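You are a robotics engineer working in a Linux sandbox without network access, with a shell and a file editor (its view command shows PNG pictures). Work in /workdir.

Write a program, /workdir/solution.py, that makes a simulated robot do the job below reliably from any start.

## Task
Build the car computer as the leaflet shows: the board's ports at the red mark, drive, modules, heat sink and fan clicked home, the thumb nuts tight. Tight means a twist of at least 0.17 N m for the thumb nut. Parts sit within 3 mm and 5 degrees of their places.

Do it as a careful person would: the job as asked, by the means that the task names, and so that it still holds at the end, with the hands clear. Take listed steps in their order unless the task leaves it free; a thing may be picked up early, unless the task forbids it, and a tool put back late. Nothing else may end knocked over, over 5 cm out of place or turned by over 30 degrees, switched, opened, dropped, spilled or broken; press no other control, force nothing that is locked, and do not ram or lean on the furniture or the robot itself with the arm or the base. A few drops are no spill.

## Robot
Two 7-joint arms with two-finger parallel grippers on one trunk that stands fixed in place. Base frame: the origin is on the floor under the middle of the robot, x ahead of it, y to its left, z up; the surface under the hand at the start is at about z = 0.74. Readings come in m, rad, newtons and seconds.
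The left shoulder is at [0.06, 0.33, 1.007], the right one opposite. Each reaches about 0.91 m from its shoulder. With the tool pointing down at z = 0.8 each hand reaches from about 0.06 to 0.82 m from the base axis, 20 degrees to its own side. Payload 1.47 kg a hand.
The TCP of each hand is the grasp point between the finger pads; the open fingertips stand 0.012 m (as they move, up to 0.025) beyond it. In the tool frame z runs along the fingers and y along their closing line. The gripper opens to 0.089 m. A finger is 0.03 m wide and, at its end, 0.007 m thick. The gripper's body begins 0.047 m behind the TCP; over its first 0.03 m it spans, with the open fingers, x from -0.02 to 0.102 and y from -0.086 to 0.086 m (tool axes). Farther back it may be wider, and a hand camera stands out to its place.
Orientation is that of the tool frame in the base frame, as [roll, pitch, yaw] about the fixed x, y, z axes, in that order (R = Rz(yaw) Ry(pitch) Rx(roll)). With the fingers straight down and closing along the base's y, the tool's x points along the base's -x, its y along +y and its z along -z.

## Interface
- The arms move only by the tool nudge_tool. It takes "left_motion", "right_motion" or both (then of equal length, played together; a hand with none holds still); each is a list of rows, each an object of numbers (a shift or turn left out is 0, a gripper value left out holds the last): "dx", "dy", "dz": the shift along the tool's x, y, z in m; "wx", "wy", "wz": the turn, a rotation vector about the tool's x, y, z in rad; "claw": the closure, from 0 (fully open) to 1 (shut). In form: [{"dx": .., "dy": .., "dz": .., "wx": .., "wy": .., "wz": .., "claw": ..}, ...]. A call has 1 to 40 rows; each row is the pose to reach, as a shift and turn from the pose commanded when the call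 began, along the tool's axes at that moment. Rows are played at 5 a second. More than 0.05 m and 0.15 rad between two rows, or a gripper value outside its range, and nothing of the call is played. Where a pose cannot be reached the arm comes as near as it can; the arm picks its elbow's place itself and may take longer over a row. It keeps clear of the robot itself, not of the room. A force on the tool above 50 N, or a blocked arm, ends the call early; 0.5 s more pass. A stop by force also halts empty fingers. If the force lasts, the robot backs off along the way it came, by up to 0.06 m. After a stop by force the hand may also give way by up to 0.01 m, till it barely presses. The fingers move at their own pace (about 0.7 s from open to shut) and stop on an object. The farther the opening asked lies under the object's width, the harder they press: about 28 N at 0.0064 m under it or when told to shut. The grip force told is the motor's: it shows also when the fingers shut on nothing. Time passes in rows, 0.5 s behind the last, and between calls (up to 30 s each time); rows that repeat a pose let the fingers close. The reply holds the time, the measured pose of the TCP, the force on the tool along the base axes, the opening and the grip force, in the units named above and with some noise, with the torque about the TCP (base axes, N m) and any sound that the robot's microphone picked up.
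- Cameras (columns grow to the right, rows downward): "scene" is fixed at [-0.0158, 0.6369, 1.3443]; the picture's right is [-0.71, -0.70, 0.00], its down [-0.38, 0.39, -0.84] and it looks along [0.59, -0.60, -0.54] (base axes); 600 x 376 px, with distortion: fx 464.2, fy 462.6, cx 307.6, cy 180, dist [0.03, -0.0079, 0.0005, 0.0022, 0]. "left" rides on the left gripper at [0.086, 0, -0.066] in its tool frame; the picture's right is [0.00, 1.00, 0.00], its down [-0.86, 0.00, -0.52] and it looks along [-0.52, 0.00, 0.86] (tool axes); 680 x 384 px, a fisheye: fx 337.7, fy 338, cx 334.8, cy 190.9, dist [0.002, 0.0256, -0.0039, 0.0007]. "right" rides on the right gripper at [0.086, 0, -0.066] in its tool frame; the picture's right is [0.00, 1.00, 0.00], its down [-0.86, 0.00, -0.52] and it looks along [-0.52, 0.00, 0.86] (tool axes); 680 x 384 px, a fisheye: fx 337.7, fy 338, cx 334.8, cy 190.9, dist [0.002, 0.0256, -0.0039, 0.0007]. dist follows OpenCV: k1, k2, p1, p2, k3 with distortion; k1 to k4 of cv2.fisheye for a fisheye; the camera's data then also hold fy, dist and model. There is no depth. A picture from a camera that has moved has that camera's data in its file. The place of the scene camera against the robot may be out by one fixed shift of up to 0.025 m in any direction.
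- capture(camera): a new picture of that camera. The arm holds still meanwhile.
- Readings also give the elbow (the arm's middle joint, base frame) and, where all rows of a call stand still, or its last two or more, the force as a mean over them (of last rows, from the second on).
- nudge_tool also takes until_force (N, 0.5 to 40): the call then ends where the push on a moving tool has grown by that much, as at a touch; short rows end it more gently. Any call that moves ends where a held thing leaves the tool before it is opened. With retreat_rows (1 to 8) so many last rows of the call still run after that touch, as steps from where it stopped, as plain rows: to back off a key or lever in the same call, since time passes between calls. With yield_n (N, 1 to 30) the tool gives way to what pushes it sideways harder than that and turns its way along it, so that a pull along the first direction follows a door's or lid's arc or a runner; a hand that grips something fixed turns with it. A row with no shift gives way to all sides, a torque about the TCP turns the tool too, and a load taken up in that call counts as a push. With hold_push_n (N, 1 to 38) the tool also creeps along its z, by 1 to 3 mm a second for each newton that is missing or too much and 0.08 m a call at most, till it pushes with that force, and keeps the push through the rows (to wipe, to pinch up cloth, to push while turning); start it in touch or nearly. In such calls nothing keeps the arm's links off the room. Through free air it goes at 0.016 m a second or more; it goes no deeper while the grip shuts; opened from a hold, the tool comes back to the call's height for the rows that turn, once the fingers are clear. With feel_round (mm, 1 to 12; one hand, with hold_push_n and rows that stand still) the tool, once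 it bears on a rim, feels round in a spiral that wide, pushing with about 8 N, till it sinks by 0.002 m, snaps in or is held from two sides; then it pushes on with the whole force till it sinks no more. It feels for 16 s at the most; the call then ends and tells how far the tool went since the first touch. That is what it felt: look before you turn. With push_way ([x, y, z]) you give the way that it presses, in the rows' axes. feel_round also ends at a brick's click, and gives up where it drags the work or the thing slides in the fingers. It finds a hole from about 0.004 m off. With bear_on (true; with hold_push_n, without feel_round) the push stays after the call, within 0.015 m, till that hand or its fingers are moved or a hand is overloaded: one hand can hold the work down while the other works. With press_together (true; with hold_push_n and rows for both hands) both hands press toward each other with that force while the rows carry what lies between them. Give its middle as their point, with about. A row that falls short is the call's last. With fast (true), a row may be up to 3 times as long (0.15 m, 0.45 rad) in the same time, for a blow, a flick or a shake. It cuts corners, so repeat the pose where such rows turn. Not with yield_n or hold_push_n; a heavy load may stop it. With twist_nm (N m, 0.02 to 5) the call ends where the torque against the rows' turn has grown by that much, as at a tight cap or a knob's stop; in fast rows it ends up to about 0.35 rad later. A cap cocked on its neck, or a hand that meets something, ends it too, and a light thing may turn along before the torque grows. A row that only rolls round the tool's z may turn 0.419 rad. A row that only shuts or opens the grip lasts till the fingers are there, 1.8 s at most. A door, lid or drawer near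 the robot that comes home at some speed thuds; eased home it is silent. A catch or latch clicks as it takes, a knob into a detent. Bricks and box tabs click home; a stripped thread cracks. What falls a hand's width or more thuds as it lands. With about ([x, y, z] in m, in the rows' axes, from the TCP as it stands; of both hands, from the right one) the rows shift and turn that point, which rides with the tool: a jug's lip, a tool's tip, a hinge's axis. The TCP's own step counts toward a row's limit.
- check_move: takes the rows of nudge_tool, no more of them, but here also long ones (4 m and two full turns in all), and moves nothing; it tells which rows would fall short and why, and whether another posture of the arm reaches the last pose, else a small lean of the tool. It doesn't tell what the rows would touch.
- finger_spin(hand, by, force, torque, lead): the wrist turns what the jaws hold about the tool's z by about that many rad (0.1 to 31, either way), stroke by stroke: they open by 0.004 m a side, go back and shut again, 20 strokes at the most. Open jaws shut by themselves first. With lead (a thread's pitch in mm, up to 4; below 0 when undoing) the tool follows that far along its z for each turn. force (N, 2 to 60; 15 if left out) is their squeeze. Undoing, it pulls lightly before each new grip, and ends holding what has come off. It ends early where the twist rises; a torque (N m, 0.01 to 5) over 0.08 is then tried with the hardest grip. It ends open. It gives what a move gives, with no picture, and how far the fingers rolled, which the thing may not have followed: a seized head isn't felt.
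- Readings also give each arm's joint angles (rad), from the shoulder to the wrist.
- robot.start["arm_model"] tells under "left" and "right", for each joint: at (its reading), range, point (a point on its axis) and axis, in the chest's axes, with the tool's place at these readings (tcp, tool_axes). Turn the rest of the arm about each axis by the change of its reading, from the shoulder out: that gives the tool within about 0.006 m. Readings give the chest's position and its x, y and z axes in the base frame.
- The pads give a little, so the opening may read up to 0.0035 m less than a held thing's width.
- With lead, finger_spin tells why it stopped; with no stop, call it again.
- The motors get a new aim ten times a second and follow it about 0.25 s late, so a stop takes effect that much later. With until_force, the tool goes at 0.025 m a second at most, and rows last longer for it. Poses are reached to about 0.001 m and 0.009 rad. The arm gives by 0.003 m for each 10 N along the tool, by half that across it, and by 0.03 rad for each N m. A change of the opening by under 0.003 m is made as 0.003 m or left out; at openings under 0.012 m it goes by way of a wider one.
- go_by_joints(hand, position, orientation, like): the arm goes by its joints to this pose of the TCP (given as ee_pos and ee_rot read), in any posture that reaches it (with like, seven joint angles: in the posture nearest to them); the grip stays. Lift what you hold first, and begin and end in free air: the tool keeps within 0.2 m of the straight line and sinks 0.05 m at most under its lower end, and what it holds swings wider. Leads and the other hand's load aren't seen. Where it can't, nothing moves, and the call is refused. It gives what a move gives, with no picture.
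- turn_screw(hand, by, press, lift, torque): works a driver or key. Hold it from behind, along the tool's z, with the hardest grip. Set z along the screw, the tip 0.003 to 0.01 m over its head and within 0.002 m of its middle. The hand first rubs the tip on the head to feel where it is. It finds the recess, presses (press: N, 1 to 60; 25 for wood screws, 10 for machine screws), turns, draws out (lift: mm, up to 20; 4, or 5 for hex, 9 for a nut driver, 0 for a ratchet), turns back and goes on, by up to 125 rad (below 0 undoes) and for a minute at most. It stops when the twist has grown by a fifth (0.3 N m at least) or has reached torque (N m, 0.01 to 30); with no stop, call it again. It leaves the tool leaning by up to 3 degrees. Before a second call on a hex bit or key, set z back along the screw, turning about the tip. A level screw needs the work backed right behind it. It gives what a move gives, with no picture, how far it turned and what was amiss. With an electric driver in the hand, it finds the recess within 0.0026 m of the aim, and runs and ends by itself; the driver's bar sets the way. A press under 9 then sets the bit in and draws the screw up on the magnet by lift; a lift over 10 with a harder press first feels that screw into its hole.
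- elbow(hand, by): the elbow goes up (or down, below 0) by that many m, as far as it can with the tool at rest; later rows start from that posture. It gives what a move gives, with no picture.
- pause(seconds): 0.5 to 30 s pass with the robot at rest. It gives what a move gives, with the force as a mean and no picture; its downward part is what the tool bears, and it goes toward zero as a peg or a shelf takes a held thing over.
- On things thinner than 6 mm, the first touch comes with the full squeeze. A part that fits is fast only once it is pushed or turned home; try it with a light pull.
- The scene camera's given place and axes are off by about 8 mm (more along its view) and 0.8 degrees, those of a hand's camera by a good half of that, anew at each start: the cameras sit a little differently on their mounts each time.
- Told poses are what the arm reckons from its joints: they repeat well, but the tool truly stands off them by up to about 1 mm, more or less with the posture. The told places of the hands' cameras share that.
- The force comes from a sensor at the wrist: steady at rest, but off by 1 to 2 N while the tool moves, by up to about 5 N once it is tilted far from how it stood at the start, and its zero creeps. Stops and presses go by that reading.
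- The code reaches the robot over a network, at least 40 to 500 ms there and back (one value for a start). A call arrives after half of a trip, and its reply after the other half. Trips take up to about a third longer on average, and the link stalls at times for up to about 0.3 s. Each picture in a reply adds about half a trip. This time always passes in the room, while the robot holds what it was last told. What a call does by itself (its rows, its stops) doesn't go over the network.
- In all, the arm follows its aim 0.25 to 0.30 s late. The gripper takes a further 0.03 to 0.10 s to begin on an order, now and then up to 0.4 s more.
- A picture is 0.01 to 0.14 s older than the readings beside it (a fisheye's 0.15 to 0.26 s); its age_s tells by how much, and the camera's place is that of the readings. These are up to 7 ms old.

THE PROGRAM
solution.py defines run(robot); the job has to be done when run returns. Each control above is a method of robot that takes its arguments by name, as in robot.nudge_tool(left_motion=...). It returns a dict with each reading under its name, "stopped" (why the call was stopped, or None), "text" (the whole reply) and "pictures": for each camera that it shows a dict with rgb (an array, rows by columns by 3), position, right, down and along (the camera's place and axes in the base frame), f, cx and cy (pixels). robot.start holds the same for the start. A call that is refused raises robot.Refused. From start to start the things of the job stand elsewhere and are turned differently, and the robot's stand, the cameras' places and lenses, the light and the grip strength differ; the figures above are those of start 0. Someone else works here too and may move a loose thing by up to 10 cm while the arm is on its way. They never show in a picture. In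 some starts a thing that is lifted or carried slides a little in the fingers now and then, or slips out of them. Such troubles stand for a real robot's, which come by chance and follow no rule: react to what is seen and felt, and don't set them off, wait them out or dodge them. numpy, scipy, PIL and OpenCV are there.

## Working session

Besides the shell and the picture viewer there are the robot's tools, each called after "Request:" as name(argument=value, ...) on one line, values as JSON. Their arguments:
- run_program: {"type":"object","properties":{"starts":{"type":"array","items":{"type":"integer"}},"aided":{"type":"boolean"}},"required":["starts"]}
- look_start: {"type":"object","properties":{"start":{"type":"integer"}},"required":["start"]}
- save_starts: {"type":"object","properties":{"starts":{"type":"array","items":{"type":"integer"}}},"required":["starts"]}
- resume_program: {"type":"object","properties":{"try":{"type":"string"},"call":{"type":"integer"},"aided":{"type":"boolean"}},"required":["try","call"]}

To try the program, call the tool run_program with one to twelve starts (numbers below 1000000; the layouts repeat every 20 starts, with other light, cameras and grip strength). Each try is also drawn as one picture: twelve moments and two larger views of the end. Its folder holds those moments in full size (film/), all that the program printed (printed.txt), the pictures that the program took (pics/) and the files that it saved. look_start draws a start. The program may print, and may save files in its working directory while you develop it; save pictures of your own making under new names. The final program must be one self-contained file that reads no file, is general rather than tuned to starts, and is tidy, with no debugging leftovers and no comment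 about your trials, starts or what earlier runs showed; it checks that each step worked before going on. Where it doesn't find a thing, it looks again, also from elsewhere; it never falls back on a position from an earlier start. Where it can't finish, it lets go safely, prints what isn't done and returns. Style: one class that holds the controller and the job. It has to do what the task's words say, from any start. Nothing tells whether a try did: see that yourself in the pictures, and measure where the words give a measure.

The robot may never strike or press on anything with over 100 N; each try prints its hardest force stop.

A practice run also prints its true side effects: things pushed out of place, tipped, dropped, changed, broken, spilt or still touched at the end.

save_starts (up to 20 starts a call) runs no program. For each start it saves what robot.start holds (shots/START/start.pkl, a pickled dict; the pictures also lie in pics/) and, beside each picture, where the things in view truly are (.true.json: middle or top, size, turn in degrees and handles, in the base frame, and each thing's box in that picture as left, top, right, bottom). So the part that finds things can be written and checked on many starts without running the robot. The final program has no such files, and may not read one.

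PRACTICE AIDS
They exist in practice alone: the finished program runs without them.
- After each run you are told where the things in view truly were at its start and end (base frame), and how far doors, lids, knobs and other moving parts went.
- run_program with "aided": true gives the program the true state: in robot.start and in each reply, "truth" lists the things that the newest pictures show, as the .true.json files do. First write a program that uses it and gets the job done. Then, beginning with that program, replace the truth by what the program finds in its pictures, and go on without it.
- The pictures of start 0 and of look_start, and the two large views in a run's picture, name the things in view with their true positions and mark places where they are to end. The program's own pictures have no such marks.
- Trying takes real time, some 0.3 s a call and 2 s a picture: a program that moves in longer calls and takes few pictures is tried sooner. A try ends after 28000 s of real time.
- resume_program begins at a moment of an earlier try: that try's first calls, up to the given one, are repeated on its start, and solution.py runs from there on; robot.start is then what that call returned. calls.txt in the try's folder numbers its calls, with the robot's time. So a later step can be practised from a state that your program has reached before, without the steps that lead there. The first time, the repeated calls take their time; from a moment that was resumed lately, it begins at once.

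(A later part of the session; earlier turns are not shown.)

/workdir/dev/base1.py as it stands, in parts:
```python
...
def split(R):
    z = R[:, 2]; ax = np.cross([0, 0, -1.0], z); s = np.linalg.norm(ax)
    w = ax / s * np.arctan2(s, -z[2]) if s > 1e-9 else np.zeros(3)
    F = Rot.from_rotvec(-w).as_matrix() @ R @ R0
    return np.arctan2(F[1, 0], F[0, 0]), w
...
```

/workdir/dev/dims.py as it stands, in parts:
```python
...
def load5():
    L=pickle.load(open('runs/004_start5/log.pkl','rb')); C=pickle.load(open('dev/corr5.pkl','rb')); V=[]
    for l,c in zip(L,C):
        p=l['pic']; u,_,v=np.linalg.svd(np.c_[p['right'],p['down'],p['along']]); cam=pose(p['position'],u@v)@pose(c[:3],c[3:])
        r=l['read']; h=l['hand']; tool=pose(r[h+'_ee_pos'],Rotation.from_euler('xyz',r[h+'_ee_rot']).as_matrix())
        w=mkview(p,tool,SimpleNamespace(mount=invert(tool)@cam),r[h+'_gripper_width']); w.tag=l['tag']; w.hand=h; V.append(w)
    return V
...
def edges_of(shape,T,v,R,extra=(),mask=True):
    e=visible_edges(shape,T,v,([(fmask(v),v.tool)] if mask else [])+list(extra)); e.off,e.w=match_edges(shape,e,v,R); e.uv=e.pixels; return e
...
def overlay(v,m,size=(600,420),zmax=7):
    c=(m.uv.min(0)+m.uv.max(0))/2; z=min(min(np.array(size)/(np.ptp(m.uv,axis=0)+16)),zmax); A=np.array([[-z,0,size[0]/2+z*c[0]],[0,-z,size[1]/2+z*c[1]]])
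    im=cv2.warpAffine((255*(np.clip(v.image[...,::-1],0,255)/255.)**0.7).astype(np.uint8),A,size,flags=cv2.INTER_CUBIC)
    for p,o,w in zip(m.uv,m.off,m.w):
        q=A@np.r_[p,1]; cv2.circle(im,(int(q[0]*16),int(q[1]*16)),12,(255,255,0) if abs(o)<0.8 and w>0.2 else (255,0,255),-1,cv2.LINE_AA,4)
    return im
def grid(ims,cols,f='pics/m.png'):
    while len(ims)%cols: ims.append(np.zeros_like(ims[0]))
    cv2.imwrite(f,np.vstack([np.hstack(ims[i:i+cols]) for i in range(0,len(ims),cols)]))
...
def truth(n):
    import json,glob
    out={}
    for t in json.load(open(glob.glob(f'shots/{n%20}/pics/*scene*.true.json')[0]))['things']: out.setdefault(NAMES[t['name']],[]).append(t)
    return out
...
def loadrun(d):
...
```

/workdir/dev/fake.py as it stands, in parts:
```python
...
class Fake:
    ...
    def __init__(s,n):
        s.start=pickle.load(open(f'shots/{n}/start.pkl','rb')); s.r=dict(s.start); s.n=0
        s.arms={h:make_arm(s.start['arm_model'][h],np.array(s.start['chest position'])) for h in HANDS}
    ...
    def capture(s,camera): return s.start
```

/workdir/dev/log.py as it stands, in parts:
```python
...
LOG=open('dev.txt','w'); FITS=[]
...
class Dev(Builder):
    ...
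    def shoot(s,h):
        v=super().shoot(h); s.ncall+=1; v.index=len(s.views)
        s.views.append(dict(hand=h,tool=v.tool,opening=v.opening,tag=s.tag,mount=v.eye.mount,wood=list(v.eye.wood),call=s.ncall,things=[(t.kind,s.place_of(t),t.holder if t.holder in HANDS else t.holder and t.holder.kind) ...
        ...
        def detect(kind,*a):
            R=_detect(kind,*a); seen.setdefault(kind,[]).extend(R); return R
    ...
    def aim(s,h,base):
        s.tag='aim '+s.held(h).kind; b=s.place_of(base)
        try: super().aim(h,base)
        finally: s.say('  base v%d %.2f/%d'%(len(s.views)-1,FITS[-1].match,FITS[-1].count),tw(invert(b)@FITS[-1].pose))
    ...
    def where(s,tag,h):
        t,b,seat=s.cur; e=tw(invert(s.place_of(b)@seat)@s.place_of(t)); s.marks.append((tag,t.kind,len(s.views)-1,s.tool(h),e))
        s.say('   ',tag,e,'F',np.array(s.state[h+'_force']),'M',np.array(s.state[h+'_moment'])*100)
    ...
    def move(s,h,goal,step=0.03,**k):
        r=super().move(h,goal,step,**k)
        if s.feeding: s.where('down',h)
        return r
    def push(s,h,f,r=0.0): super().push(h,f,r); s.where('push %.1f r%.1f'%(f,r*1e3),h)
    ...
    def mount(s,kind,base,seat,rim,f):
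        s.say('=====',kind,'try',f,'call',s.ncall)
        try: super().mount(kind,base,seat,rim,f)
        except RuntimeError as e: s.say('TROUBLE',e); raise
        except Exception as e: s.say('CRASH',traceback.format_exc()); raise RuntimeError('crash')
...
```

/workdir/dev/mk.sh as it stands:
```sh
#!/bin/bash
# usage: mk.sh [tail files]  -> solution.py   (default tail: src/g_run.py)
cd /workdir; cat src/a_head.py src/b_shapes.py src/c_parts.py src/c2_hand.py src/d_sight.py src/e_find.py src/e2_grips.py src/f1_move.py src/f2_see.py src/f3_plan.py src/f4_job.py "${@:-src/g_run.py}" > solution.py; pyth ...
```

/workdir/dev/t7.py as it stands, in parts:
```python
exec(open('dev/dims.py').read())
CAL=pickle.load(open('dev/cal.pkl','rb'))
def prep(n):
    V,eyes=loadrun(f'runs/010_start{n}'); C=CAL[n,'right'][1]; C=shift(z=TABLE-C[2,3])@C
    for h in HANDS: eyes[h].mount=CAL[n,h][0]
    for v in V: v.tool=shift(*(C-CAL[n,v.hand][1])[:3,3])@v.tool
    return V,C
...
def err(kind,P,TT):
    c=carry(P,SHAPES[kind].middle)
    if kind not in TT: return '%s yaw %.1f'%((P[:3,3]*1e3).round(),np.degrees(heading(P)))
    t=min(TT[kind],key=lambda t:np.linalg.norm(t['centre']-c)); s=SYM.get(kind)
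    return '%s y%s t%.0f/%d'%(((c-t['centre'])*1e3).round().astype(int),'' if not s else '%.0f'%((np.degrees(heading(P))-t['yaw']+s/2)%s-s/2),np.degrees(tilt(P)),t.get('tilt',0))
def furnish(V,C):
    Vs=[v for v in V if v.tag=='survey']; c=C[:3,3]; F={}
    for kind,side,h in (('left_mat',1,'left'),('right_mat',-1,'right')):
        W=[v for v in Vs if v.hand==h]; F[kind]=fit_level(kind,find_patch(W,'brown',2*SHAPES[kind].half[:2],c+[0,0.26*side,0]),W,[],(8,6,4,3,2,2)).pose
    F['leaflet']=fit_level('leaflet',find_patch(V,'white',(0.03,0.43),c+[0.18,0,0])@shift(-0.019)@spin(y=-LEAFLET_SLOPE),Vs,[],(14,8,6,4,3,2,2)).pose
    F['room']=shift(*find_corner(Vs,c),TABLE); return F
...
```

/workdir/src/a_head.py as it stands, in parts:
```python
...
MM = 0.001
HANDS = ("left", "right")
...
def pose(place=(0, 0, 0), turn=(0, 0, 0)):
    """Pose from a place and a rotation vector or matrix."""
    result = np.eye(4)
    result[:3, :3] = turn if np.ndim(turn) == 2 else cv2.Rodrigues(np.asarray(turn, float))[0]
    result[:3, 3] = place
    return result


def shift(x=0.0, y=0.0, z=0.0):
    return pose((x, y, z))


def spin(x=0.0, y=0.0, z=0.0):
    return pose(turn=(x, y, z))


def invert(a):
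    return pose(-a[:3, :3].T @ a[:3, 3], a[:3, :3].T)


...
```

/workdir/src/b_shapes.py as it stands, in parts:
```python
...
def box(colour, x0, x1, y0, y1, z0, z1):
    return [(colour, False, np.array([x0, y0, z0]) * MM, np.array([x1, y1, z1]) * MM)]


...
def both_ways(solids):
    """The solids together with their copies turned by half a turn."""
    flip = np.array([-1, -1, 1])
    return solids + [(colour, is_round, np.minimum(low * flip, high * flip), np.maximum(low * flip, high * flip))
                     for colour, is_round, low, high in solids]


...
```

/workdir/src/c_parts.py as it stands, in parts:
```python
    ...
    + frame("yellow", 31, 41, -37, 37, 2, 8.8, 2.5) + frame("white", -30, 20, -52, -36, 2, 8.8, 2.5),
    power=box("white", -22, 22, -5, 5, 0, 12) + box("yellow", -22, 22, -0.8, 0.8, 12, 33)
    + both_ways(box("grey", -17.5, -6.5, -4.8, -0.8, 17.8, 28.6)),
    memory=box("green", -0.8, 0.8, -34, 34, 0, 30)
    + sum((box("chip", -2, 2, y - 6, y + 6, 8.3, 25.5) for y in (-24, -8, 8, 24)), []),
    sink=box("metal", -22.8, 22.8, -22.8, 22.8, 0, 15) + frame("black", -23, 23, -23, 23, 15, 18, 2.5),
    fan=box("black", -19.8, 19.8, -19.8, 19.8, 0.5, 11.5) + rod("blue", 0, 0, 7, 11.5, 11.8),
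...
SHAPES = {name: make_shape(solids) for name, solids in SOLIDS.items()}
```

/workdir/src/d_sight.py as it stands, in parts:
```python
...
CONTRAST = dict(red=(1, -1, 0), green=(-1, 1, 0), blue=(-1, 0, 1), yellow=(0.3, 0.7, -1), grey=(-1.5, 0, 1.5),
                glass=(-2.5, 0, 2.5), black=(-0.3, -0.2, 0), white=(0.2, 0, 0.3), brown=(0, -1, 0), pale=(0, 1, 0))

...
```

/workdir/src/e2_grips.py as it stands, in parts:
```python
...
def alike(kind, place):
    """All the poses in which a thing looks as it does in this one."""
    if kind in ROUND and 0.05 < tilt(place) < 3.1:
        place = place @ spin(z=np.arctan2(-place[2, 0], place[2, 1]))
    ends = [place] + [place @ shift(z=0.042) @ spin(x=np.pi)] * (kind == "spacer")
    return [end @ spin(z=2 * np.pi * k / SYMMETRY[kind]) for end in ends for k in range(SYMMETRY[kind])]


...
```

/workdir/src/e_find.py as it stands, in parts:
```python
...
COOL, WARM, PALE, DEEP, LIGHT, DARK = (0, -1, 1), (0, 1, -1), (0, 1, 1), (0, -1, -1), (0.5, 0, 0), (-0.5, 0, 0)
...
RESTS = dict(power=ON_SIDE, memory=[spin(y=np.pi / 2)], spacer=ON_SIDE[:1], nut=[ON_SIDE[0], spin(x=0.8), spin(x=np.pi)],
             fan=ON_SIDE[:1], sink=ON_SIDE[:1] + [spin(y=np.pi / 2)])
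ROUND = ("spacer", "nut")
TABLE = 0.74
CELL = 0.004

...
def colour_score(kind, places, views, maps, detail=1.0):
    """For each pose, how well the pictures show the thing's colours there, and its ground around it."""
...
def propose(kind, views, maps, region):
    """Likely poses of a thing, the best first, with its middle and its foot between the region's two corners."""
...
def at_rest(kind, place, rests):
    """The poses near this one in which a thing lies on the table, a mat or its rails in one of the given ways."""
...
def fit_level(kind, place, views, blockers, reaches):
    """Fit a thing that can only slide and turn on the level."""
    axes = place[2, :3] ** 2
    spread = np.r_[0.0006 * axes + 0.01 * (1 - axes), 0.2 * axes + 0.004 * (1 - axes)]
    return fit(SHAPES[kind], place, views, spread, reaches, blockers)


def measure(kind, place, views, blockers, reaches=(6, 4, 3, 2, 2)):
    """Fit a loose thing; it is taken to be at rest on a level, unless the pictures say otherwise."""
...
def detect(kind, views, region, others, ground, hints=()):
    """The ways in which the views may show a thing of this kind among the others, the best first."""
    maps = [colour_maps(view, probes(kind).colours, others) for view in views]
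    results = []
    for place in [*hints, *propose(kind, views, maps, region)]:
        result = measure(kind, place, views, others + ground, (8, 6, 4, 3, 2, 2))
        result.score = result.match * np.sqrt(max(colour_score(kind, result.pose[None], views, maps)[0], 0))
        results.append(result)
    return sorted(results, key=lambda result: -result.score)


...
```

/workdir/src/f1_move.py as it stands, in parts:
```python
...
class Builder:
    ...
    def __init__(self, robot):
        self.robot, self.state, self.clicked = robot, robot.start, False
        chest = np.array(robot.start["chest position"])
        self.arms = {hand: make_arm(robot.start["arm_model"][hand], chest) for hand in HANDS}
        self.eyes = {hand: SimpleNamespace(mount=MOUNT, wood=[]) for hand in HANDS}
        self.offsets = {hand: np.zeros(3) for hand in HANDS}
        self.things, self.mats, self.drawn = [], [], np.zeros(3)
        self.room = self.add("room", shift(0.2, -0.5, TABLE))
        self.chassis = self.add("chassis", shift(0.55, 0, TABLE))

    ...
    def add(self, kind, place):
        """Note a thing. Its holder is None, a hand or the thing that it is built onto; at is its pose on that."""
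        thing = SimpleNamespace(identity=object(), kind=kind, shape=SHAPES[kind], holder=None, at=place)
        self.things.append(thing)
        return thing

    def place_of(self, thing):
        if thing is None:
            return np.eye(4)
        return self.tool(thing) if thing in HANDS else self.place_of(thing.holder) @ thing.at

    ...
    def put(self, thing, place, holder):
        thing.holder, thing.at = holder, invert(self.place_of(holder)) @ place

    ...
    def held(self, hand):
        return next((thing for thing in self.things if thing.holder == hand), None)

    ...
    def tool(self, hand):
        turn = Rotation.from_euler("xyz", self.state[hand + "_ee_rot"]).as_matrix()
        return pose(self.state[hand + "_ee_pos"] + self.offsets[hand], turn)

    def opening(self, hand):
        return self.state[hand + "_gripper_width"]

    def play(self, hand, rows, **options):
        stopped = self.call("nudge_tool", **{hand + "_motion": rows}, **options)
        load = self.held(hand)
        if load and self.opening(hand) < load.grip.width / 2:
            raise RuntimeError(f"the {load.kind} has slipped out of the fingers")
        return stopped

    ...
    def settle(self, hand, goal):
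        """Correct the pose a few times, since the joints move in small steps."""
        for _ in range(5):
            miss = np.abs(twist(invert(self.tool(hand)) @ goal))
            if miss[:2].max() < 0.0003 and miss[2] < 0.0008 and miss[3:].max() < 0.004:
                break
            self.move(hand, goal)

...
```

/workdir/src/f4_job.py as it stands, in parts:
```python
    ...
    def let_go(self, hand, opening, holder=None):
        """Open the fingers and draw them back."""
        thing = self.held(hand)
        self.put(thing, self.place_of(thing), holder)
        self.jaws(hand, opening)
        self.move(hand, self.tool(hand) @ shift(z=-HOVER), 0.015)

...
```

```bash
cd /workdir && cat dev/arm.py | cut -c1-300; awk '$2>366 && $2<386' runs/011_start27/calls.txt; cat > dev/mkstate.py <<'E'
# usage: mkstate.py run_dir view  -> dev/state.py (lets a Dev be rebuilt in a resumed run)
exec(open('dev/dims.py').read())
import base64
d,i=sys.argv[1],int(sys.argv[2]); L=pickle.load(open(d+'/log.pkl','rb')); n=int(d.split('start')[1])%20
st=pickle.load(open(f'shots/{n}/start.pkl','rb'))
S=dict(things=[(k,p.tolist(),h) for k,p,h in L['views'][i]['things']],tool=L['views'][i]['tool'].tolist(),eyes={h:(e.mount.tolist(),[w.tolist() for w in e.wood]) for h,e in L['eyes'].items()},offsets={h:o.tolist() for h,o in L['offsets'].items()},arm=st['arm_model'],chest=list(st['chest position']))
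open('dev/state.py','w').write('\nSTATE='+repr(S)+'''
def revive(robot):
    robot.start['arm_model']=STATE['arm']; robot.start['chest position']=STATE['chest']; s=Dev(robot); s.things=[]
    for h in HANDS: s.eyes[h].mount=np.array(STATE['eyes'][h][0]); s.eyes[h].wood=[np.array(w) for w in STATE['eyes'][h][1]]; s.offsets[h]=np.array(STATE['offsets'][h])
    T=[s.add(k,np.array(p)) for k,p,h in STATE['things']]; s.room,s.chassis=T[:2]; s.mats=T[2:4]
    for t,(k,p,h) in zip(T,STATE['things']):
        if h in HANDS: t.holder=h; t.at=invert(np.array(STATE['tool']))@t.at; t.grip=SimpleNamespace(width=s.opening(h))
        elif h: s.put(t,np.array(p),next(o for o in T if o.kind==h))
    return s
''')
E
python3 dev/mkstate.py runs/011_start27 37; cat > dev/exp4.py <<'E'

def run(robot):
    global LOG
    import sys; LOG=sys.stdout
    s=revive(robot); h='left'; load=s.held(h); base=next(t for t in s.things if t.kind=='board'); seat=shift(.036,0,.002)
    seat=min(alike('memory',seat),key=lambda p:np.abs(invert(s.place_of(base)@p)@s.place_of(load)-np.eye(4))[:3,:3].sum()); s.cur=(load,base,seat); s.tag='x'
    s.aim(h,base)
    def feel(r,f):
        s.play(h,[{}]*3,hold_push_n=f,feel_round=r); s.where('feel',h)
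    def touch(x,y):
        s.settle(h,s.place_of(base)@seat@shift(x*MM,y*MM,.0093)@invert(load.at)); s.where('start',h)
        s.move(h,shift(z=-0.012)@s.tool(h),0.003,until_force=3.5,yield_n=2); s.where('touch',h)
    exec(EXP)
    s.push(h,1); s.aim(h,base); s.let_go(h,0.012); v=s.shoot(h); print([t for t in robot.capture(camera=h).get('truth',[]) if t['name'] in('memory module','main board','computer chassis')])
E
echo 'EXP="touch(0,2.5); feel(4,26)"' > dev/e.py; dev/mk.sh dev/log.py dev/state.py dev/exp4.py dev/e.py
```

```text
ARM={'left': {'at': [0.73793, -0.24522, -0.07592, 1.89089, -0.01868, 1.49418, -2.4754], 'range': [[-3.05433, 3.05433], [-2.02458, 2.05949], [-3.05433, 3.05433], [-0.05236, 3.15905], [-3.05433, 3.05433], [-1.65806, 3.10669], [-3.05433, 3.05433]], 'point': [[0.06, 0.33, 0.0], [0.06, 0.33, 0.0], [0.007
211 367.2 s go_by_joints
212 369.1 s nudge_tool
213 370.2 s nudge_tool
214 370.6 s capture
215 374.0 s nudge_tool
216 375.0 s nudge_tool
217 375.4 s capture
218 376.8 s nudge_tool
219 378.0 s nudge_tool
220 379.1 s nudge_tool
221 380.3 s nudge_tool
222 381.4 s nudge_tool
223 382.9 s nudge_tool
```

Request:
resume_program(try="011_start27", call=217, aided=true)

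```text
start 27: the program ran to its end; ended at 400 s after 17 calls; force stops 0; side effects: none; picture: runs/012_start27/film.png
truly, at the start (base frame, m): computer chassis middle [0.498, 0.073, 0.784], turned -8.0 degrees; main board middle [0.657, 0.419, 0.763], turned 130.0 degrees; clear cover middle [0.586, -0.164, 0.768], turned -84.0 degrees; red spacer middle [0.518, -0.039, 0.746], turned -171.0 degrees; red spacer middle [0.501, -0.178, 0.769], turned 89.0 degrees; red spacer middle [0.463, -0.042, 0.746], turned -173.0 degrees; red spacer middle [0.601, -0.295, 0.746], turned -173.0 degrees; disk drive middle [0.458, 0.421, 0.753], turned -90.0 degrees; heat sink middle [0.459, 0.323, 0.757], turned -90.0 degrees; cooling fan middle [0.459, 0.243, 0.754], turned -90.0 degrees; memory module middle [0.609, 0.259, 0.763], turned -90.0 degrees; power module middle [0.532, 0.254, 0.764], turned -90.0 degrees; thumb nut middle [0.415, -0.105, 0.755], turned -84.0 degrees; thumb nut middle [0.421, -0.157, 0.755], turned -84.0 degrees; thumb nut middle [0.427, -0.208, 0.755], turned -84.0 degrees; thumb nut middle [0.352, -0.235, 0.747], turned 93.0 degrees
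truly, at the end (base frame, m): computer chassis middle [0.495, 0.074, 0.784], turned -9.0 degrees; main board middle [0.495, 0.074, 0.778], turned -9.0 degrees; clear cover middle [0.586, -0.164, 0.768], turned -84.0 degrees; red spacer middle [0.518, -0.039, 0.746], turned -171.0 degrees; red spacer middle [0.501, -0.178, 0.769], turned 89.0 degrees; red spacer middle [0.463, -0.042, 0.746], turned -173.0 degrees; red spacer middle [0.601, -0.295, 0.746], turned -173.0 degrees; heat sink middle [0.458, 0.323, 0.757], turned -90.0 degrees; cooling fan middle [0.458, 0.243, 0.754], turned -90.0 degrees; memory module middle [0.531, 0.069, 0.786], turned 171.0 degrees; power module middle [0.484, 0.032, 0.788], turned -10.0 degrees; thumb nut middle [0.415, -0.105, 0.755], turned -84.0 degrees; thumb nut middle [0.421, -0.157, 0.755], turned -84.0 degrees; thumb nut middle [0.427, -0.208, 0.755], turned -84.0 degrees; thumb nut middle [0.352, -0.235, 0.747], turned 93.0 degrees; computer leaflet middle [0.8, 0.038, 0.873], turned -94.0 degrees
[ 377]   load 0.66/76 [-1.8  0.   0.7 -0.1 -0.6  0.1] 0.63/78 [-0.   0.   0.  -0.   0.   0.1]
[ 377]   base v0 0.65/518 [ 0.2 -0.8  0.2  0.1 -0.   0.1]
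[ 383]     start [-0.3  2.   9.3  0.1 -0.2 -0.2] F [-0.1 -0.4  0.4] M [ 4. -2.  1.]
[ 384]     touch [-0.2  1.3  8.1 -0.1 -0.2 -0.2] F [ 0.8 -1.9 -0.2] M [-3. -6.  0.]
[ 390]     ! 9 nudge_tool the left tool went since the first touch: [0.0011, 0.0001, -0.0057] | heard: snap | stopped in row 3 (left hand): it sank and bears again, or is held from two sides; the commanded pose is now the measured one
[ 390]     feel [ 0.8  1.1 -0.3 -0.3  0.5  0.1] F [-1.1 -0.9  1. ] M [ 6. -2.  1.]
[ 392]     push 1.0 r0.0 [ 1.3  0.5 -0.3 -0.3  0.3 -0.1] F [ 0.1 -0.2  1.8] M [-4. -1.  6.]
[ 393]   load 0.39/74 [-0.3 -0.   0.6 -0.  -1.8  0. ] 0.41/74 [ 0.  -0.  -0.  -0.1 -0.   0. ]
[ 393]   base v1 0.66/490 [ 1.2 -0.1 -0.1  0.  -0.   0. ]
[{'name': 'computer chassis', 'centre': [0.495, 0.074, 0.784], 'size': [0.18, 0.15, 0.088], 'yaw': -9.0, 'tilt': 0, 'foot_top_z': [0.74, 0.828]}, {'name': 'main board', 'centre': [0.495, 0.074, 0.778], 'size': [0.132, 0.112, 0.018], 'yaw': -9.0, 'tilt': 0, 'foot_top_z': [0.769, 0.787]}, {'name': 'memory module', 'centre': [0.531, 0.069, 0.786], 'size': [0.004, 0.068, 0.03], 'yaw': 171.0, 'tilt': 0, 'foot_top_z': [0.771, 0.801]}]
```

```bash
cd /workdir && echo 'EXP="s.settle(h,s.place_of(base)@seat@shift(2*MM,-3.5*MM,.011)@invert(load.at)); s.where(0,h); feel(5,26)"' > dev/e.py; sed -i 's/; v=s.shoot(h); print.*$/; print([(t["centre"],t["yaw"],t["tilt"]) for t in robot.capture(camera=h).get("truth",[]) if t["name"] in("memory module","main board","computer chassis")])/' dev/exp4.py; dev/mk.sh dev/log.py dev/state.py dev/exp4.py dev/e.py
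```

```text
(no output)
```

Request:
resume_program(try="011_start27", call=217, aided=true)

```text
start 27: the program ran to its end; ended at 398 s after 13 calls; force stops 0; side effects: none; picture: runs/013_start27/film.png
truly, at the start (base frame, m): computer chassis middle [0.498, 0.073, 0.784], turned -8.0 degrees; main board middle [0.657, 0.419, 0.763], turned 130.0 degrees; clear cover middle [0.586, -0.164, 0.768], turned -84.0 degrees; red spacer middle [0.518, -0.039, 0.746], turned -171.0 degrees; red spacer middle [0.501, -0.178, 0.769], turned 89.0 degrees; red spacer middle [0.463, -0.042, 0.746], turned -173.0 degrees; red spacer middle [0.601, -0.295, 0.746], turned -173.0 degrees; disk drive middle [0.458, 0.421, 0.753], turned -90.0 degrees; heat sink middle [0.459, 0.323, 0.757], turned -90.0 degrees; cooling fan middle [0.459, 0.243, 0.754], turned -90.0 degrees; memory module middle [0.609, 0.259, 0.763], turned -90.0 degrees; power module middle [0.532, 0.254, 0.764], turned -90.0 degrees; thumb nut middle [0.415, -0.105, 0.755], turned -84.0 degrees; thumb nut middle [0.421, -0.157, 0.755], turned -84.0 degrees; thumb nut middle [0.427, -0.208, 0.755], turned -84.0 degrees; thumb nut middle [0.352, -0.235, 0.747], turned 93.0 degrees
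truly, at the end (base frame, m): computer chassis middle [0.495, 0.074, 0.784], turned -9.0 degrees; main board middle [0.494, 0.075, 0.778], turned -9.0 degrees; clear cover middle [0.586, -0.164, 0.768], turned -84.0 degrees; red spacer middle [0.518, -0.039, 0.746], turned -171.0 degrees; red spacer middle [0.501, -0.178, 0.769], turned 89.0 degrees; red spacer middle [0.463, -0.042, 0.746], turned -173.0 degrees; red spacer middle [0.601, -0.295, 0.746], turned -173.0 degrees; heat sink middle [0.458, 0.323, 0.757], turned -90.0 degrees; cooling fan middle [0.458, 0.243, 0.754], turned -90.0 degrees; memory module middle [0.538, 0.06, 0.786], turned 171.0 degrees; power module middle [0.482, 0.032, 0.788], turned -10.0 degrees; thumb nut middle [0.415, -0.105, 0.755], turned -84.0 degrees; thumb nut middle [0.421, -0.157, 0.755], turned -84.0 degrees; thumb nut middle [0.427, -0.208, 0.755], turned -84.0 degrees; thumb nut middle [0.352, -0.235, 0.747], turned 93.0 degrees; computer leaflet middle [0.8, 0.038, 0.873], turned -94.0 degrees
[ 377]   load 0.62/78 [-1.5  0.1  0.6 -0.  -0.1  0. ] 0.59/78 [-0.   0.1  0.   0.   0.  -0. ]
[ 377]   base v0 0.67/519 [-0.1 -0.6  0.3  0.1 -0.   0.1]
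[ 382]     0 [ 2.1 -3.7 10.9 -0.2  0.2  0. ] F [0.  0.1 0.3] M [-3. -1.  1.]
[ 390]     ! 7 nudge_tool the left tool went since the first touch: [0.0052, -0.0036, -0.0072] | stopped in row 3 (left hand): it sank and bears again, or is held from two sides; the commanded pose is now the measured one
[ 390]     feel [ 9.  -6.8 -0.4 -0.  -0.3 -0.4] F [ 0.2 -0.4  1.3] M [ 0. -1.  1.]
[ 392]     push 1.0 r0.0 [ 9.5 -6.9 -0.4 -0.1 -0.4 -0.3] F [-0.3  0.   0.8] M [ 0. -5.  1.]
[ 393]   load 0.29/76 [ 0.5  0.   0.3  0.1 -1.2 -0. ] 0.28/78 [ 0.  0.  0.  0. -0.  0.]
[ 393]   base v1 0.66/439 [ 0.1 -0.4 -0.2  0.  -0.1 -0.1]
[([0.495, 0.074, 0.784], -9.0, 0), ([0.494, 0.075, 0.778], -9.0, 0), ([0.538, 0.06, 0.786], 171.0, 0)]
```

```bash
cd /workdir
python3 - <<'E'
import re
def sub(f,a,b,n=1):
    s=open(f).read(); assert s.count(a)>=1,(f,a); s=s.replace(a,b) if n==0 else s.replace(a,b,n); open(f,'w').write(s)
sub('src/c_parts.py','''    power=box("white", -22, 22, -5, 5, 0, 12) + box("yellow", -22, 22, -0.8, 0.8, 12, 33)
    + both_ways(box("grey", -17.5, -6.5, -4.8, -0.8, 17.8, 28.6)),
    memory=box("green", -0.8, 0.8, -34, 34, 0, 30)
    + sum((box("chip", -2, 2, y - 6, y + 6, 8.3, 25.5) for y in (-24, -8, 8, 24)), []),
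''','''    power=box("dull", -22, 22, -5, 5, 0, 8.9) + box("white", -22, 22, -5, 5, 8.9, 8.92)
    + box("yellow", -22, 22, -0.8, 0.8, 8.92, 33.3)
    + both_ways(box("chip", -17.5, -6.5, -5, -0.8, 17, 28) + box("chip", -3.5, 3.5, -2.2, -0.8, 18, 25)
                + box(None, 8, 16, -5, -0.8, 14, 29)),
    memory=box("green", -0.8, 0.8, -33.7, 33.7, 3.6, 30.2) + box("gold", -0.8, 0.8, -33.7, 33.7, 0, 3.6)
    + both_ways(sum((box("chip", 0.8, 2, y - 5.9, y + 5.9, 8.4, 25.8) for y in (-24, -8, 8, 24)), [])),
''')
E
cat > /tmp/v.py <<'E'
exec(open('dev/t7.py').read().split("if __name__")[0])
ims=[]
for n in (25,27):
    V,eyes=loadrun(f'runs/011_start{n}'); TT=truth(n); L=pickle.load(open(f'runs/011_start{n}/log.pkl','rb'))
    for h in HANDS: eyes[h].wood=L['eyes'][h].wood
    for kind,idx in (('power',(26,27)),('power',(32,33)),('power',(11,12,13)),('memory',(11,12,13)),('memory',(33,34)),('memory',(47,48)),('memory',(52,53))):
        if (n==25 and kind=='memory' and idx[0]>20) or (n==27 and idx==(32,33)): continue
        W=[V[i] for i in idx]; th=V[26].meta['things']; mats=[(SHAPES[k],p) for k,p,h in th if 'mat' in k]; others=[(SHAPES[k],p) for k,p,h in th if k in('chassis','sink','fan')]
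        c=np.array(TT[kind][0]['centre']) if idx[0]<40 else np.array([.346,.34,.74]); reg=np.array([[c[0]-.1,c[1]-.1,TABLE],[c[0]+.1,c[1]+.1,TABLE+.017]])
        R=detect(kind,W,reg,others,mats); print(n,kind,idx,' | '.join('%.2f(%.2f) %s'%(r.score,r.match,err(kind,r.pose,TT)) for r in R[:3]))
E
python3 /tmp/v.py; export OMP_NUM_THREADS=1; (python3 dev/t7.py 20,21,22,23,24 power,memory > /tmp/a.txt & python3 dev/t7.py 26,27,28,30,32,34 power,memory > /tmp/b.txt; wait); cat /tmp/a.txt /tmp/b.txt
```

```text
25 power (26, 27) 0.49(0.66) [-1  0  1] y-0 t0/0 | 0.46(0.66) [-1  0  1] y-0 t0/0 | 0.27(0.41) [ -2 -11   1] y-0 t0/0
25 power (32, 33) 0.48(0.65) [-1  0  1] y0 t0/0 | 0.45(0.65) [-1  0  1] y0 t0/0 | 0.27(0.40) [ -2 -11   1] y-0 t0/0
25 power (11, 12, 13) 0.51(0.79) [0 0 2] y-0 t0/0 | 0.44(0.79) [0 0 2] y-0 t0/0 | 0.23(0.47) [ -1 -14   1] y1 t0/0
25 memory (11, 12, 13) 0.47(0.62) [-1  1  0] y-0 t0/0 | 0.39(0.52) [10  0  0] y-0 t0/0 | 0.36(0.49) [-17   2   0] y1 t0/0
27 power (26, 27) 0.46(0.65) [-1  0  1] y0 t0/0 | 0.43(0.65) [-1  0  1] y0 t0/0 | 0.26(0.41) [  0 -13   6] y0 t4/0
27 power (11, 12, 13) 0.40(0.76) [ 0 -1  2] y0 t0/0 | 0.34(0.76) [ 0 -1  2] y0 t0/0
27 memory (11, 12, 13) 0.35(0.51) [15  1  0] y1 t0/0 | 0.34(0.49) [15  1  0] y-1 t0/0 | 0.33(0.44) [-11   1   1] y1 t3/0
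27 memory (33, 34) 0.38(0.51) [-2  0  1] y0 t0/0 | 0.37(0.51) [-2  0  1] y0 t0/0 | 0.27(0.42) [-18   0   1] y0 t0/0
27 memory (47, 48) 0.72(0.80) [-263   81  -20] y7 t91/0 | 0.66(0.73) [-263   85  -20] y-0 t90/0 | 0.63(0.70) [-263   84  -20] y1 t86/0
27 memory (52, 53) 0.73(0.81) [-263   81  -20] y17 t91/0 | 0.64(0.71) [-263   84  -21] y3 t90/0 | 0.62(0.69) [-263   84  -20] y3 t87/0
== 20
power 1s 0.52(0.75) [-1 -1  2] y0 t0/0 | 0.29(0.52) [ 57 116   2] y-23 t0/0
memory 1s 0.43(0.55) [0 0 0] y-0 t0/0 | 0.29(0.43) [-45 117 -15] y67 t11/0
== 21
power 1s 0.36(0.69) [1 0 2] y0 t0/0 | 0.20(0.43) [ 90 152  -3] y-56 t14/0
memory 1s 0.50(0.67) [1 0 0] y0 t0/0 | 0.26(0.42) [ -3 139   0] y-61 t16/0
== 22
power 2s 0.19(0.46) [  1 -11   2] y-1 t0/0 | 0.15(0.32) [ 79 150  10] y-72 t0/0
memory 2s 0.41(0.54) [0 1 1] y-1 t2/0 | 0.27(0.39) [ -3 168  -5] y17 t12/0
== 23
power 1s 0.20(0.33) [-2  1 12] y6 t0/91 | 0.11(0.29) [15 16 21] y3 t0/91
memory 1s 0.51(0.67) [0 0 0] y-0 t0/0 | 0.36(0.48) [-34 130   3] y-88 t0/0
== 24
power 1s 0.45(0.73) [0 0 2] y-0 t0/0
memory 1s 0.51(0.65) [0 0 0] y0 t0/0 | 0.36(0.50) [-21   0   0] y-0 t0/0
== 26
power 1s 0.45(0.74) [ 0 -1  2] y-0 t0/0
memory 1s 0.47(0.60) [1 0 0] y-0 t0/0 | 0.25(0.36) [-56  98 -11] y-69 t10/0
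== 27
power 1s 0.34(0.74) [-1  1  8] y-0 t0/0
memory 1s 0.44(0.57) [-1  1  3] y-0 t6/0 | 0.27(0.38) [ 51 114   9] y55 t21/0
== 28
power 1s 0.54(0.75) [ 0 -1  2] y-1 t0/0
memory 2s 0.50(0.61) [0 0 0] y1 t0/0
== 30
power 2s 0.19(0.43) [110 105   1] y65 t0/0 | 0.18(0.43) [ 1 -8  1] y0 t0/0
memory 1s 0.35(0.47) [1 1 0] y1 t1/0 | 0.24(0.32) [ 5 83 -1] y-22 t5/0
== 32
power 1s 0.46(0.79) [2 1 2] y-0 t0/0
memory 1s 0.53(0.67) [ 2  1 -1] y0 t0/0 | 0.30(0.42) [-26   1  -1] y0 t0/0
== 34
power 1s 0.28(0.49) [ 52 128   2] y72 t3/91 | 0.19(0.37) [ 44 113  21] y72 t0/91
memory 1s 0.51(0.68) [-1  2  1] y0 t0/0 | 0.30(0.46) [-39 179 -15] y54 t22/0
```

```bash
cd /workdir && cat > /tmp/sub.py <<'E'
def sub(f,a,b,n=1):
    s=open(f).read(); assert s.count(a)>=1,(f,a); s=s.replace(a,b) if n==0 else s.replace(a,b,n); open(f,'w').write(s)
E
cp /tmp/sub.py dev/sub.py; python3 - <<'E'
exec(open('dev/sub.py').read())
sub('src/c_parts.py','''power=box("dull", -22, 22, -5, 5, 0, 8.9) + box("white", -22, 22, -5, 5, 8.9, 8.92)
    + box("yellow", -22, 22, -0.8, 0.8, 8.92, 33.3)
    + both_ways(box("chip", -17.5, -6.5, -5, -0.8, 17, 28) + box("chip", -3.5,''','''power=box("ivory", -22, 22, -5, 5, 0, 8.9) + box("bright", -22, 22, -5, 5, 8.9, 8.905)
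    + box("yellow", -22, 22, -0.8, 0.8, 8.9, 33.3)
    + both_ways(box("dull", -17.5, -6.5, -5, -0.8, 17, 28) + box("dull", -3.5,''')
sub('src/d_sight.py','white=(0.2, 0, 0.3), brown','white=(0.2, 0, 0.3), bright=(0.2, 0, 0.3),\n                brown')
sub('src/e_find.py','''    metal=[''','''    ivory=[(COOL, 0.08), (WARM, -0.6), (PALE, -0.12), (LIGHT, -0.35)],
    metal=[''')
sub('src/e_find.py','''    results = []
    for place in [*hints, *propose(kind, views, maps, region)]:
        result = measure(kind, place, views, others + ground, (8, 6, 4, 3, 2, 2))
        result.score = result.match * np.sqrt(max(colour_score(kind, result.pose[None], views, maps)[0], 0))
        results.append(result)
    return sorted(results, key=lambda result: -result.score)
''','''
    def rate(place):
        result = measure(kind, place, views, others + ground, (8, 6, 4, 3, 2, 2))
        result.score = result.match * np.sqrt(max(colour_score(kind, result.pose[None], views, maps)[0], 0))
        return result

    results = sorted(map(rate, [*hints, *propose(kind, views, maps, region)]), key=lambda result: -result.score)
    if kind in MODULES:
        lengthwise = np.eye(3)[SHAPES[kind].half.argmax()]
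        results += [rate(result.pose @ shift(*step * MM * lengthwise)) for result in results[:2] for step in (-15, -7, 7, 15)]
    return sorted(results, key=lambda result: -result.score)
''')
sub('src/e_find.py','''ROUND = ("spacer", "nut")
''','''ROUND = ("spacer", "nut")
MODULES = ("power", "memory")
''')
E
export OMP_NUM_THREADS=1; (python3 dev/t7.py 20,21,22,23,24 power,memory > /tmp/a.txt & python3 dev/t7.py 26,27,28,30,32,34 power,memory > /tmp/b.txt; wait); cat /tmp/a.txt /tmp/b.txt;  python3 /tmp/v.py
```

```text
== 20
power 2s 0.52(0.75) [-1 -1  2] y0 t0/0
memory 2s 0.45(0.56) [ 0 -1  0] y-0 t3/0 | 0.29(0.43) [-45 117 -15] y67 t11/0
== 21
power 2s 0.47(0.69) [2 1 8] y-1 t0/0
memory 2s 0.50(0.67) [1 0 0] y0 t0/0 | 0.26(0.42) [ -3 139   0] y-61 t16/0
== 22
power 2s 0.21(0.41) [ 95 158   1] y-76 t5/0 | 0.21(0.42) [105 174 -10] y-74 t90/0
memory 2s 0.40(0.53) [0 1 1] y-1 t2/0 | 0.28(0.42) [21  2  0] y-1 t0/0
== 23
power 2s 0.54(0.72) [-1  0  2] y-0 t106/91 | 0.28(0.44) [10 -3 19] y2 t0/91
memory 2s 0.51(0.67) [0 0 0] y-0 t0/0 | 0.36(0.53) [-33 115  10] y-89 t0/0
== 24
power 2s 0.50(0.73) [0 0 2] y-0 t0/0
memory 2s 0.51(0.65) [0 0 0] y0 t0/0 | 0.36(0.50) [-21   0   0] y-0 t0/0
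== 26
power 2s 0.51(0.74) [ 0 -1  2] y-0 t0/0
memory 2s 0.47(0.60) [1 0 0] y-0 t0/0 | 0.25(0.36) [-56  98 -11] y-69 t10/0
== 27
power 2s 0.42(0.76) [-1  1  8] y-0 t0/0
memory 2s 0.44(0.57) [-1  1  3] y-0 t6/0 | 0.27(0.38) [ 51 114   9] y55 t21/0
== 28
power 2s 0.55(0.76) [ 0 -1  2] y-1 t0/0
memory 2s 0.50(0.61) [0 0 0] y1 t0/0
== 30
power 2s 0.40(0.67) [1 0 2] y0 t0/0 | 0.22(0.43) [110 105   1] y65 t0/0
memory 2s 0.34(0.48) [ 0  2 -1] y1 t4/0 | 0.26(0.40) [-39 137  16] y66 t7/0
== 32
power 2s 0.52(0.80) [2 1 2] y-0 t0/0
memory 2s 0.53(0.67) [ 2  1 -1] y0 t0/0 | 0.30(0.42) [-26   1  -1] y0 t0/0
== 34
power 3s 0.53(0.71) [0 0 4] y-0 t103/91
memory 3s 0.52(0.69) [-1  2  1] y0 t0/0
25 power (26, 27) 0.51(0.67) [-1  0  1] y-0 t0/0 | 0.49(0.66) [-1  0  1] y-0 t0/0 | 0.45(0.59) [-2 -2 -1] y0 t0/0
25 power (32, 33) 0.49(0.64) [-1  0  1] y-0 t0/0 | 0.49(0.64) [-1  0  1] y0 t0/0 | 0.42(0.55) [-5 -4 -9] y0 t1/0
25 power (11, 12, 13) 0.54(0.78) [0 0 2] y-0 t0/0 | 0.54(0.78) [0 0 2] y-0 t0/0 | 0.54(0.78) [0 0 2] y-0 t0/0
25 memory (11, 12, 13) 0.47(0.62) [-1  1  0] y-0 t0/0 | 0.47(0.61) [-1  1  0] y-0 t0/0 | 0.46(0.61) [-1  1  0] y-0 t0/0
27 power (26, 27) 0.48(0.65) [-1  0  1] y0 t0/0 | 0.47(0.65) [-1  0  1] y0 t0/0 | 0.44(0.59) [-1  1  0] y0 t0/0
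27 power (11, 12, 13) 0.48(0.77) [ 0 -1  2] y0 t0/0 | 0.48(0.76) [ 0 -1  2] y0 t0/0 | 0.39(0.76) [ 0 -1  2] y0 t0/0
27 memory (11, 12, 13) 0.41(0.52) [-1  1  0] y1 t0/0 | 0.36(0.52) [ 0  2 -3] y1 t9/0 | 0.36(0.49) [10  1  0] y1 t0/0
27 memory (33, 34) 0.39(0.52) [-2  0  0] y0 t0/0 | 0.39(0.51) [-2  0  1] y0 t0/0 | 0.38(0.51) [-2  0  1] y0 t0/0
27 memory (47, 48) 0.72(0.80) [-263   81  -20] y7 t91/0 | 0.66(0.73) [-263   85  -20] y-1 t90/0 | 0.66(0.73) [-263   85  -20] y1 t90/0
27 memory (52, 53) 0.73(0.81) [-263   81  -20] y17 t91/0 | 0.64(0.71) [-263   84  -21] y3 t90/0 | 0.64(0.71) [-263   84  -21] y3 t90/0
```

```bash
cd /workdir && cat > /tmp/w.py <<'E'
exec(open('dev/t7.py').read().split("if __name__")[0])
ims=[]
for n in (23,27,22):
    V,C=prep(n); TT=truth(n); F=furnish(V,C); W=[v for v in V if v.tag=='survey' and v.hand=='left']; mats=[(SHAPES[k],F[k]) for k in ('left_mat','right_mat')]
    c=np.array(TT['power'][0]['centre']); reg=np.array([[c[0]-.05,c[1]-.05,TABLE],[c[0]+.05,c[1]+.05,TABLE+.017]])
    R=detect('power',W,reg,[(SHAPES['chassis'],C)],mats,[F['left_mat']@shift(-.002,-.08,.008)@spin(z=-np.pi/2)]); r=R[0]
    print(n,TT['power'],F['left_mat'][:3,3],[ '%.2f %s'%(r.match,err('power',r.pose,TT)) for r in R[:5]])
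    for P in at_rest('power',r.pose,[np.eye(4)]+RESTS['power']): q=fit_level('power',P,W,mats,(6,4,3,2,2)); print('   rest',q.match,err('power',q.pose,TT))
    ims+=[overlay(v,edges_of(SHAPES['power'],r.pose,v,3,mats),(480,360),zmax=8) for v in W[:3]]
grid(ims,3)
E
python3 /tmp/w.py
```

```text
23 [{'name': 'power module', 'centre': [0.608, 0.31, 0.753], 'size': [0.044, 0.01, 0.033], 'yaw': -108.0, 'tilt': 91, 'foot_top_z': [0.748, 0.758], 'box': [231, 239, 257, 261]}] [0.63 0.35 0.74] ['0.72 [-1  0  2] y0 t106/91', '0.72 [-1  0  2] y0 t105/91', '0.72 [-1  0  2] y0 t105/91', '0.73 [-1  0  2] y0 t105/91', '0.72 [-1  0  2] y0 t105/91']
   rest 0.6256363441633591 [-1  0  0] y-0 t90/91
   rest 0.5208884117565192 [-1  1  7] y-1 t90/91
27 [{'name': 'power module', 'centre': [0.532, 0.254, 0.764], 'size': [0.044, 0.01, 0.033], 'yaw': -90.0, 'tilt': 0, 'foot_top_z': [0.748, 0.781], 'box': [288, 211, 301, 231]}] [0.53 0.33 0.74] ['0.75 [-1  1  8] y-0 t0/0', '0.74 [-1  1  8] y-0 t0/0', '0.76 [-1  1  8] y-0 t0/0', '0.75 [-1  1  8] y-0 t0/0', '0.75 [-1  1  8] y-0 t0/0']
   rest 0.759879230080832 [-1  1  8] y-0 t0/0
22 [{'name': 'power module', 'centre': [0.487, 0.257, 0.764], 'size': [0.044, 0.01, 0.033], 'yaw': -87.0, 'tilt': 0, 'foot_top_z': [0.748, 0.781], 'box': [270, 159, 283, 166]}] [0.48 0.34 0.74] ['0.67 [0 1 2] y-1 t0/0', '0.61 [0 0 2] y-0 t0/0', '0.68 [0 1 2] y-1 t0/0', '0.57 [ 0 -1  2] y-0 t0/0', '0.49 [0 7 2] y-1 t0/0']
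   rest 0.6703336850584093 [0 1 2] y-1 t0/0
```

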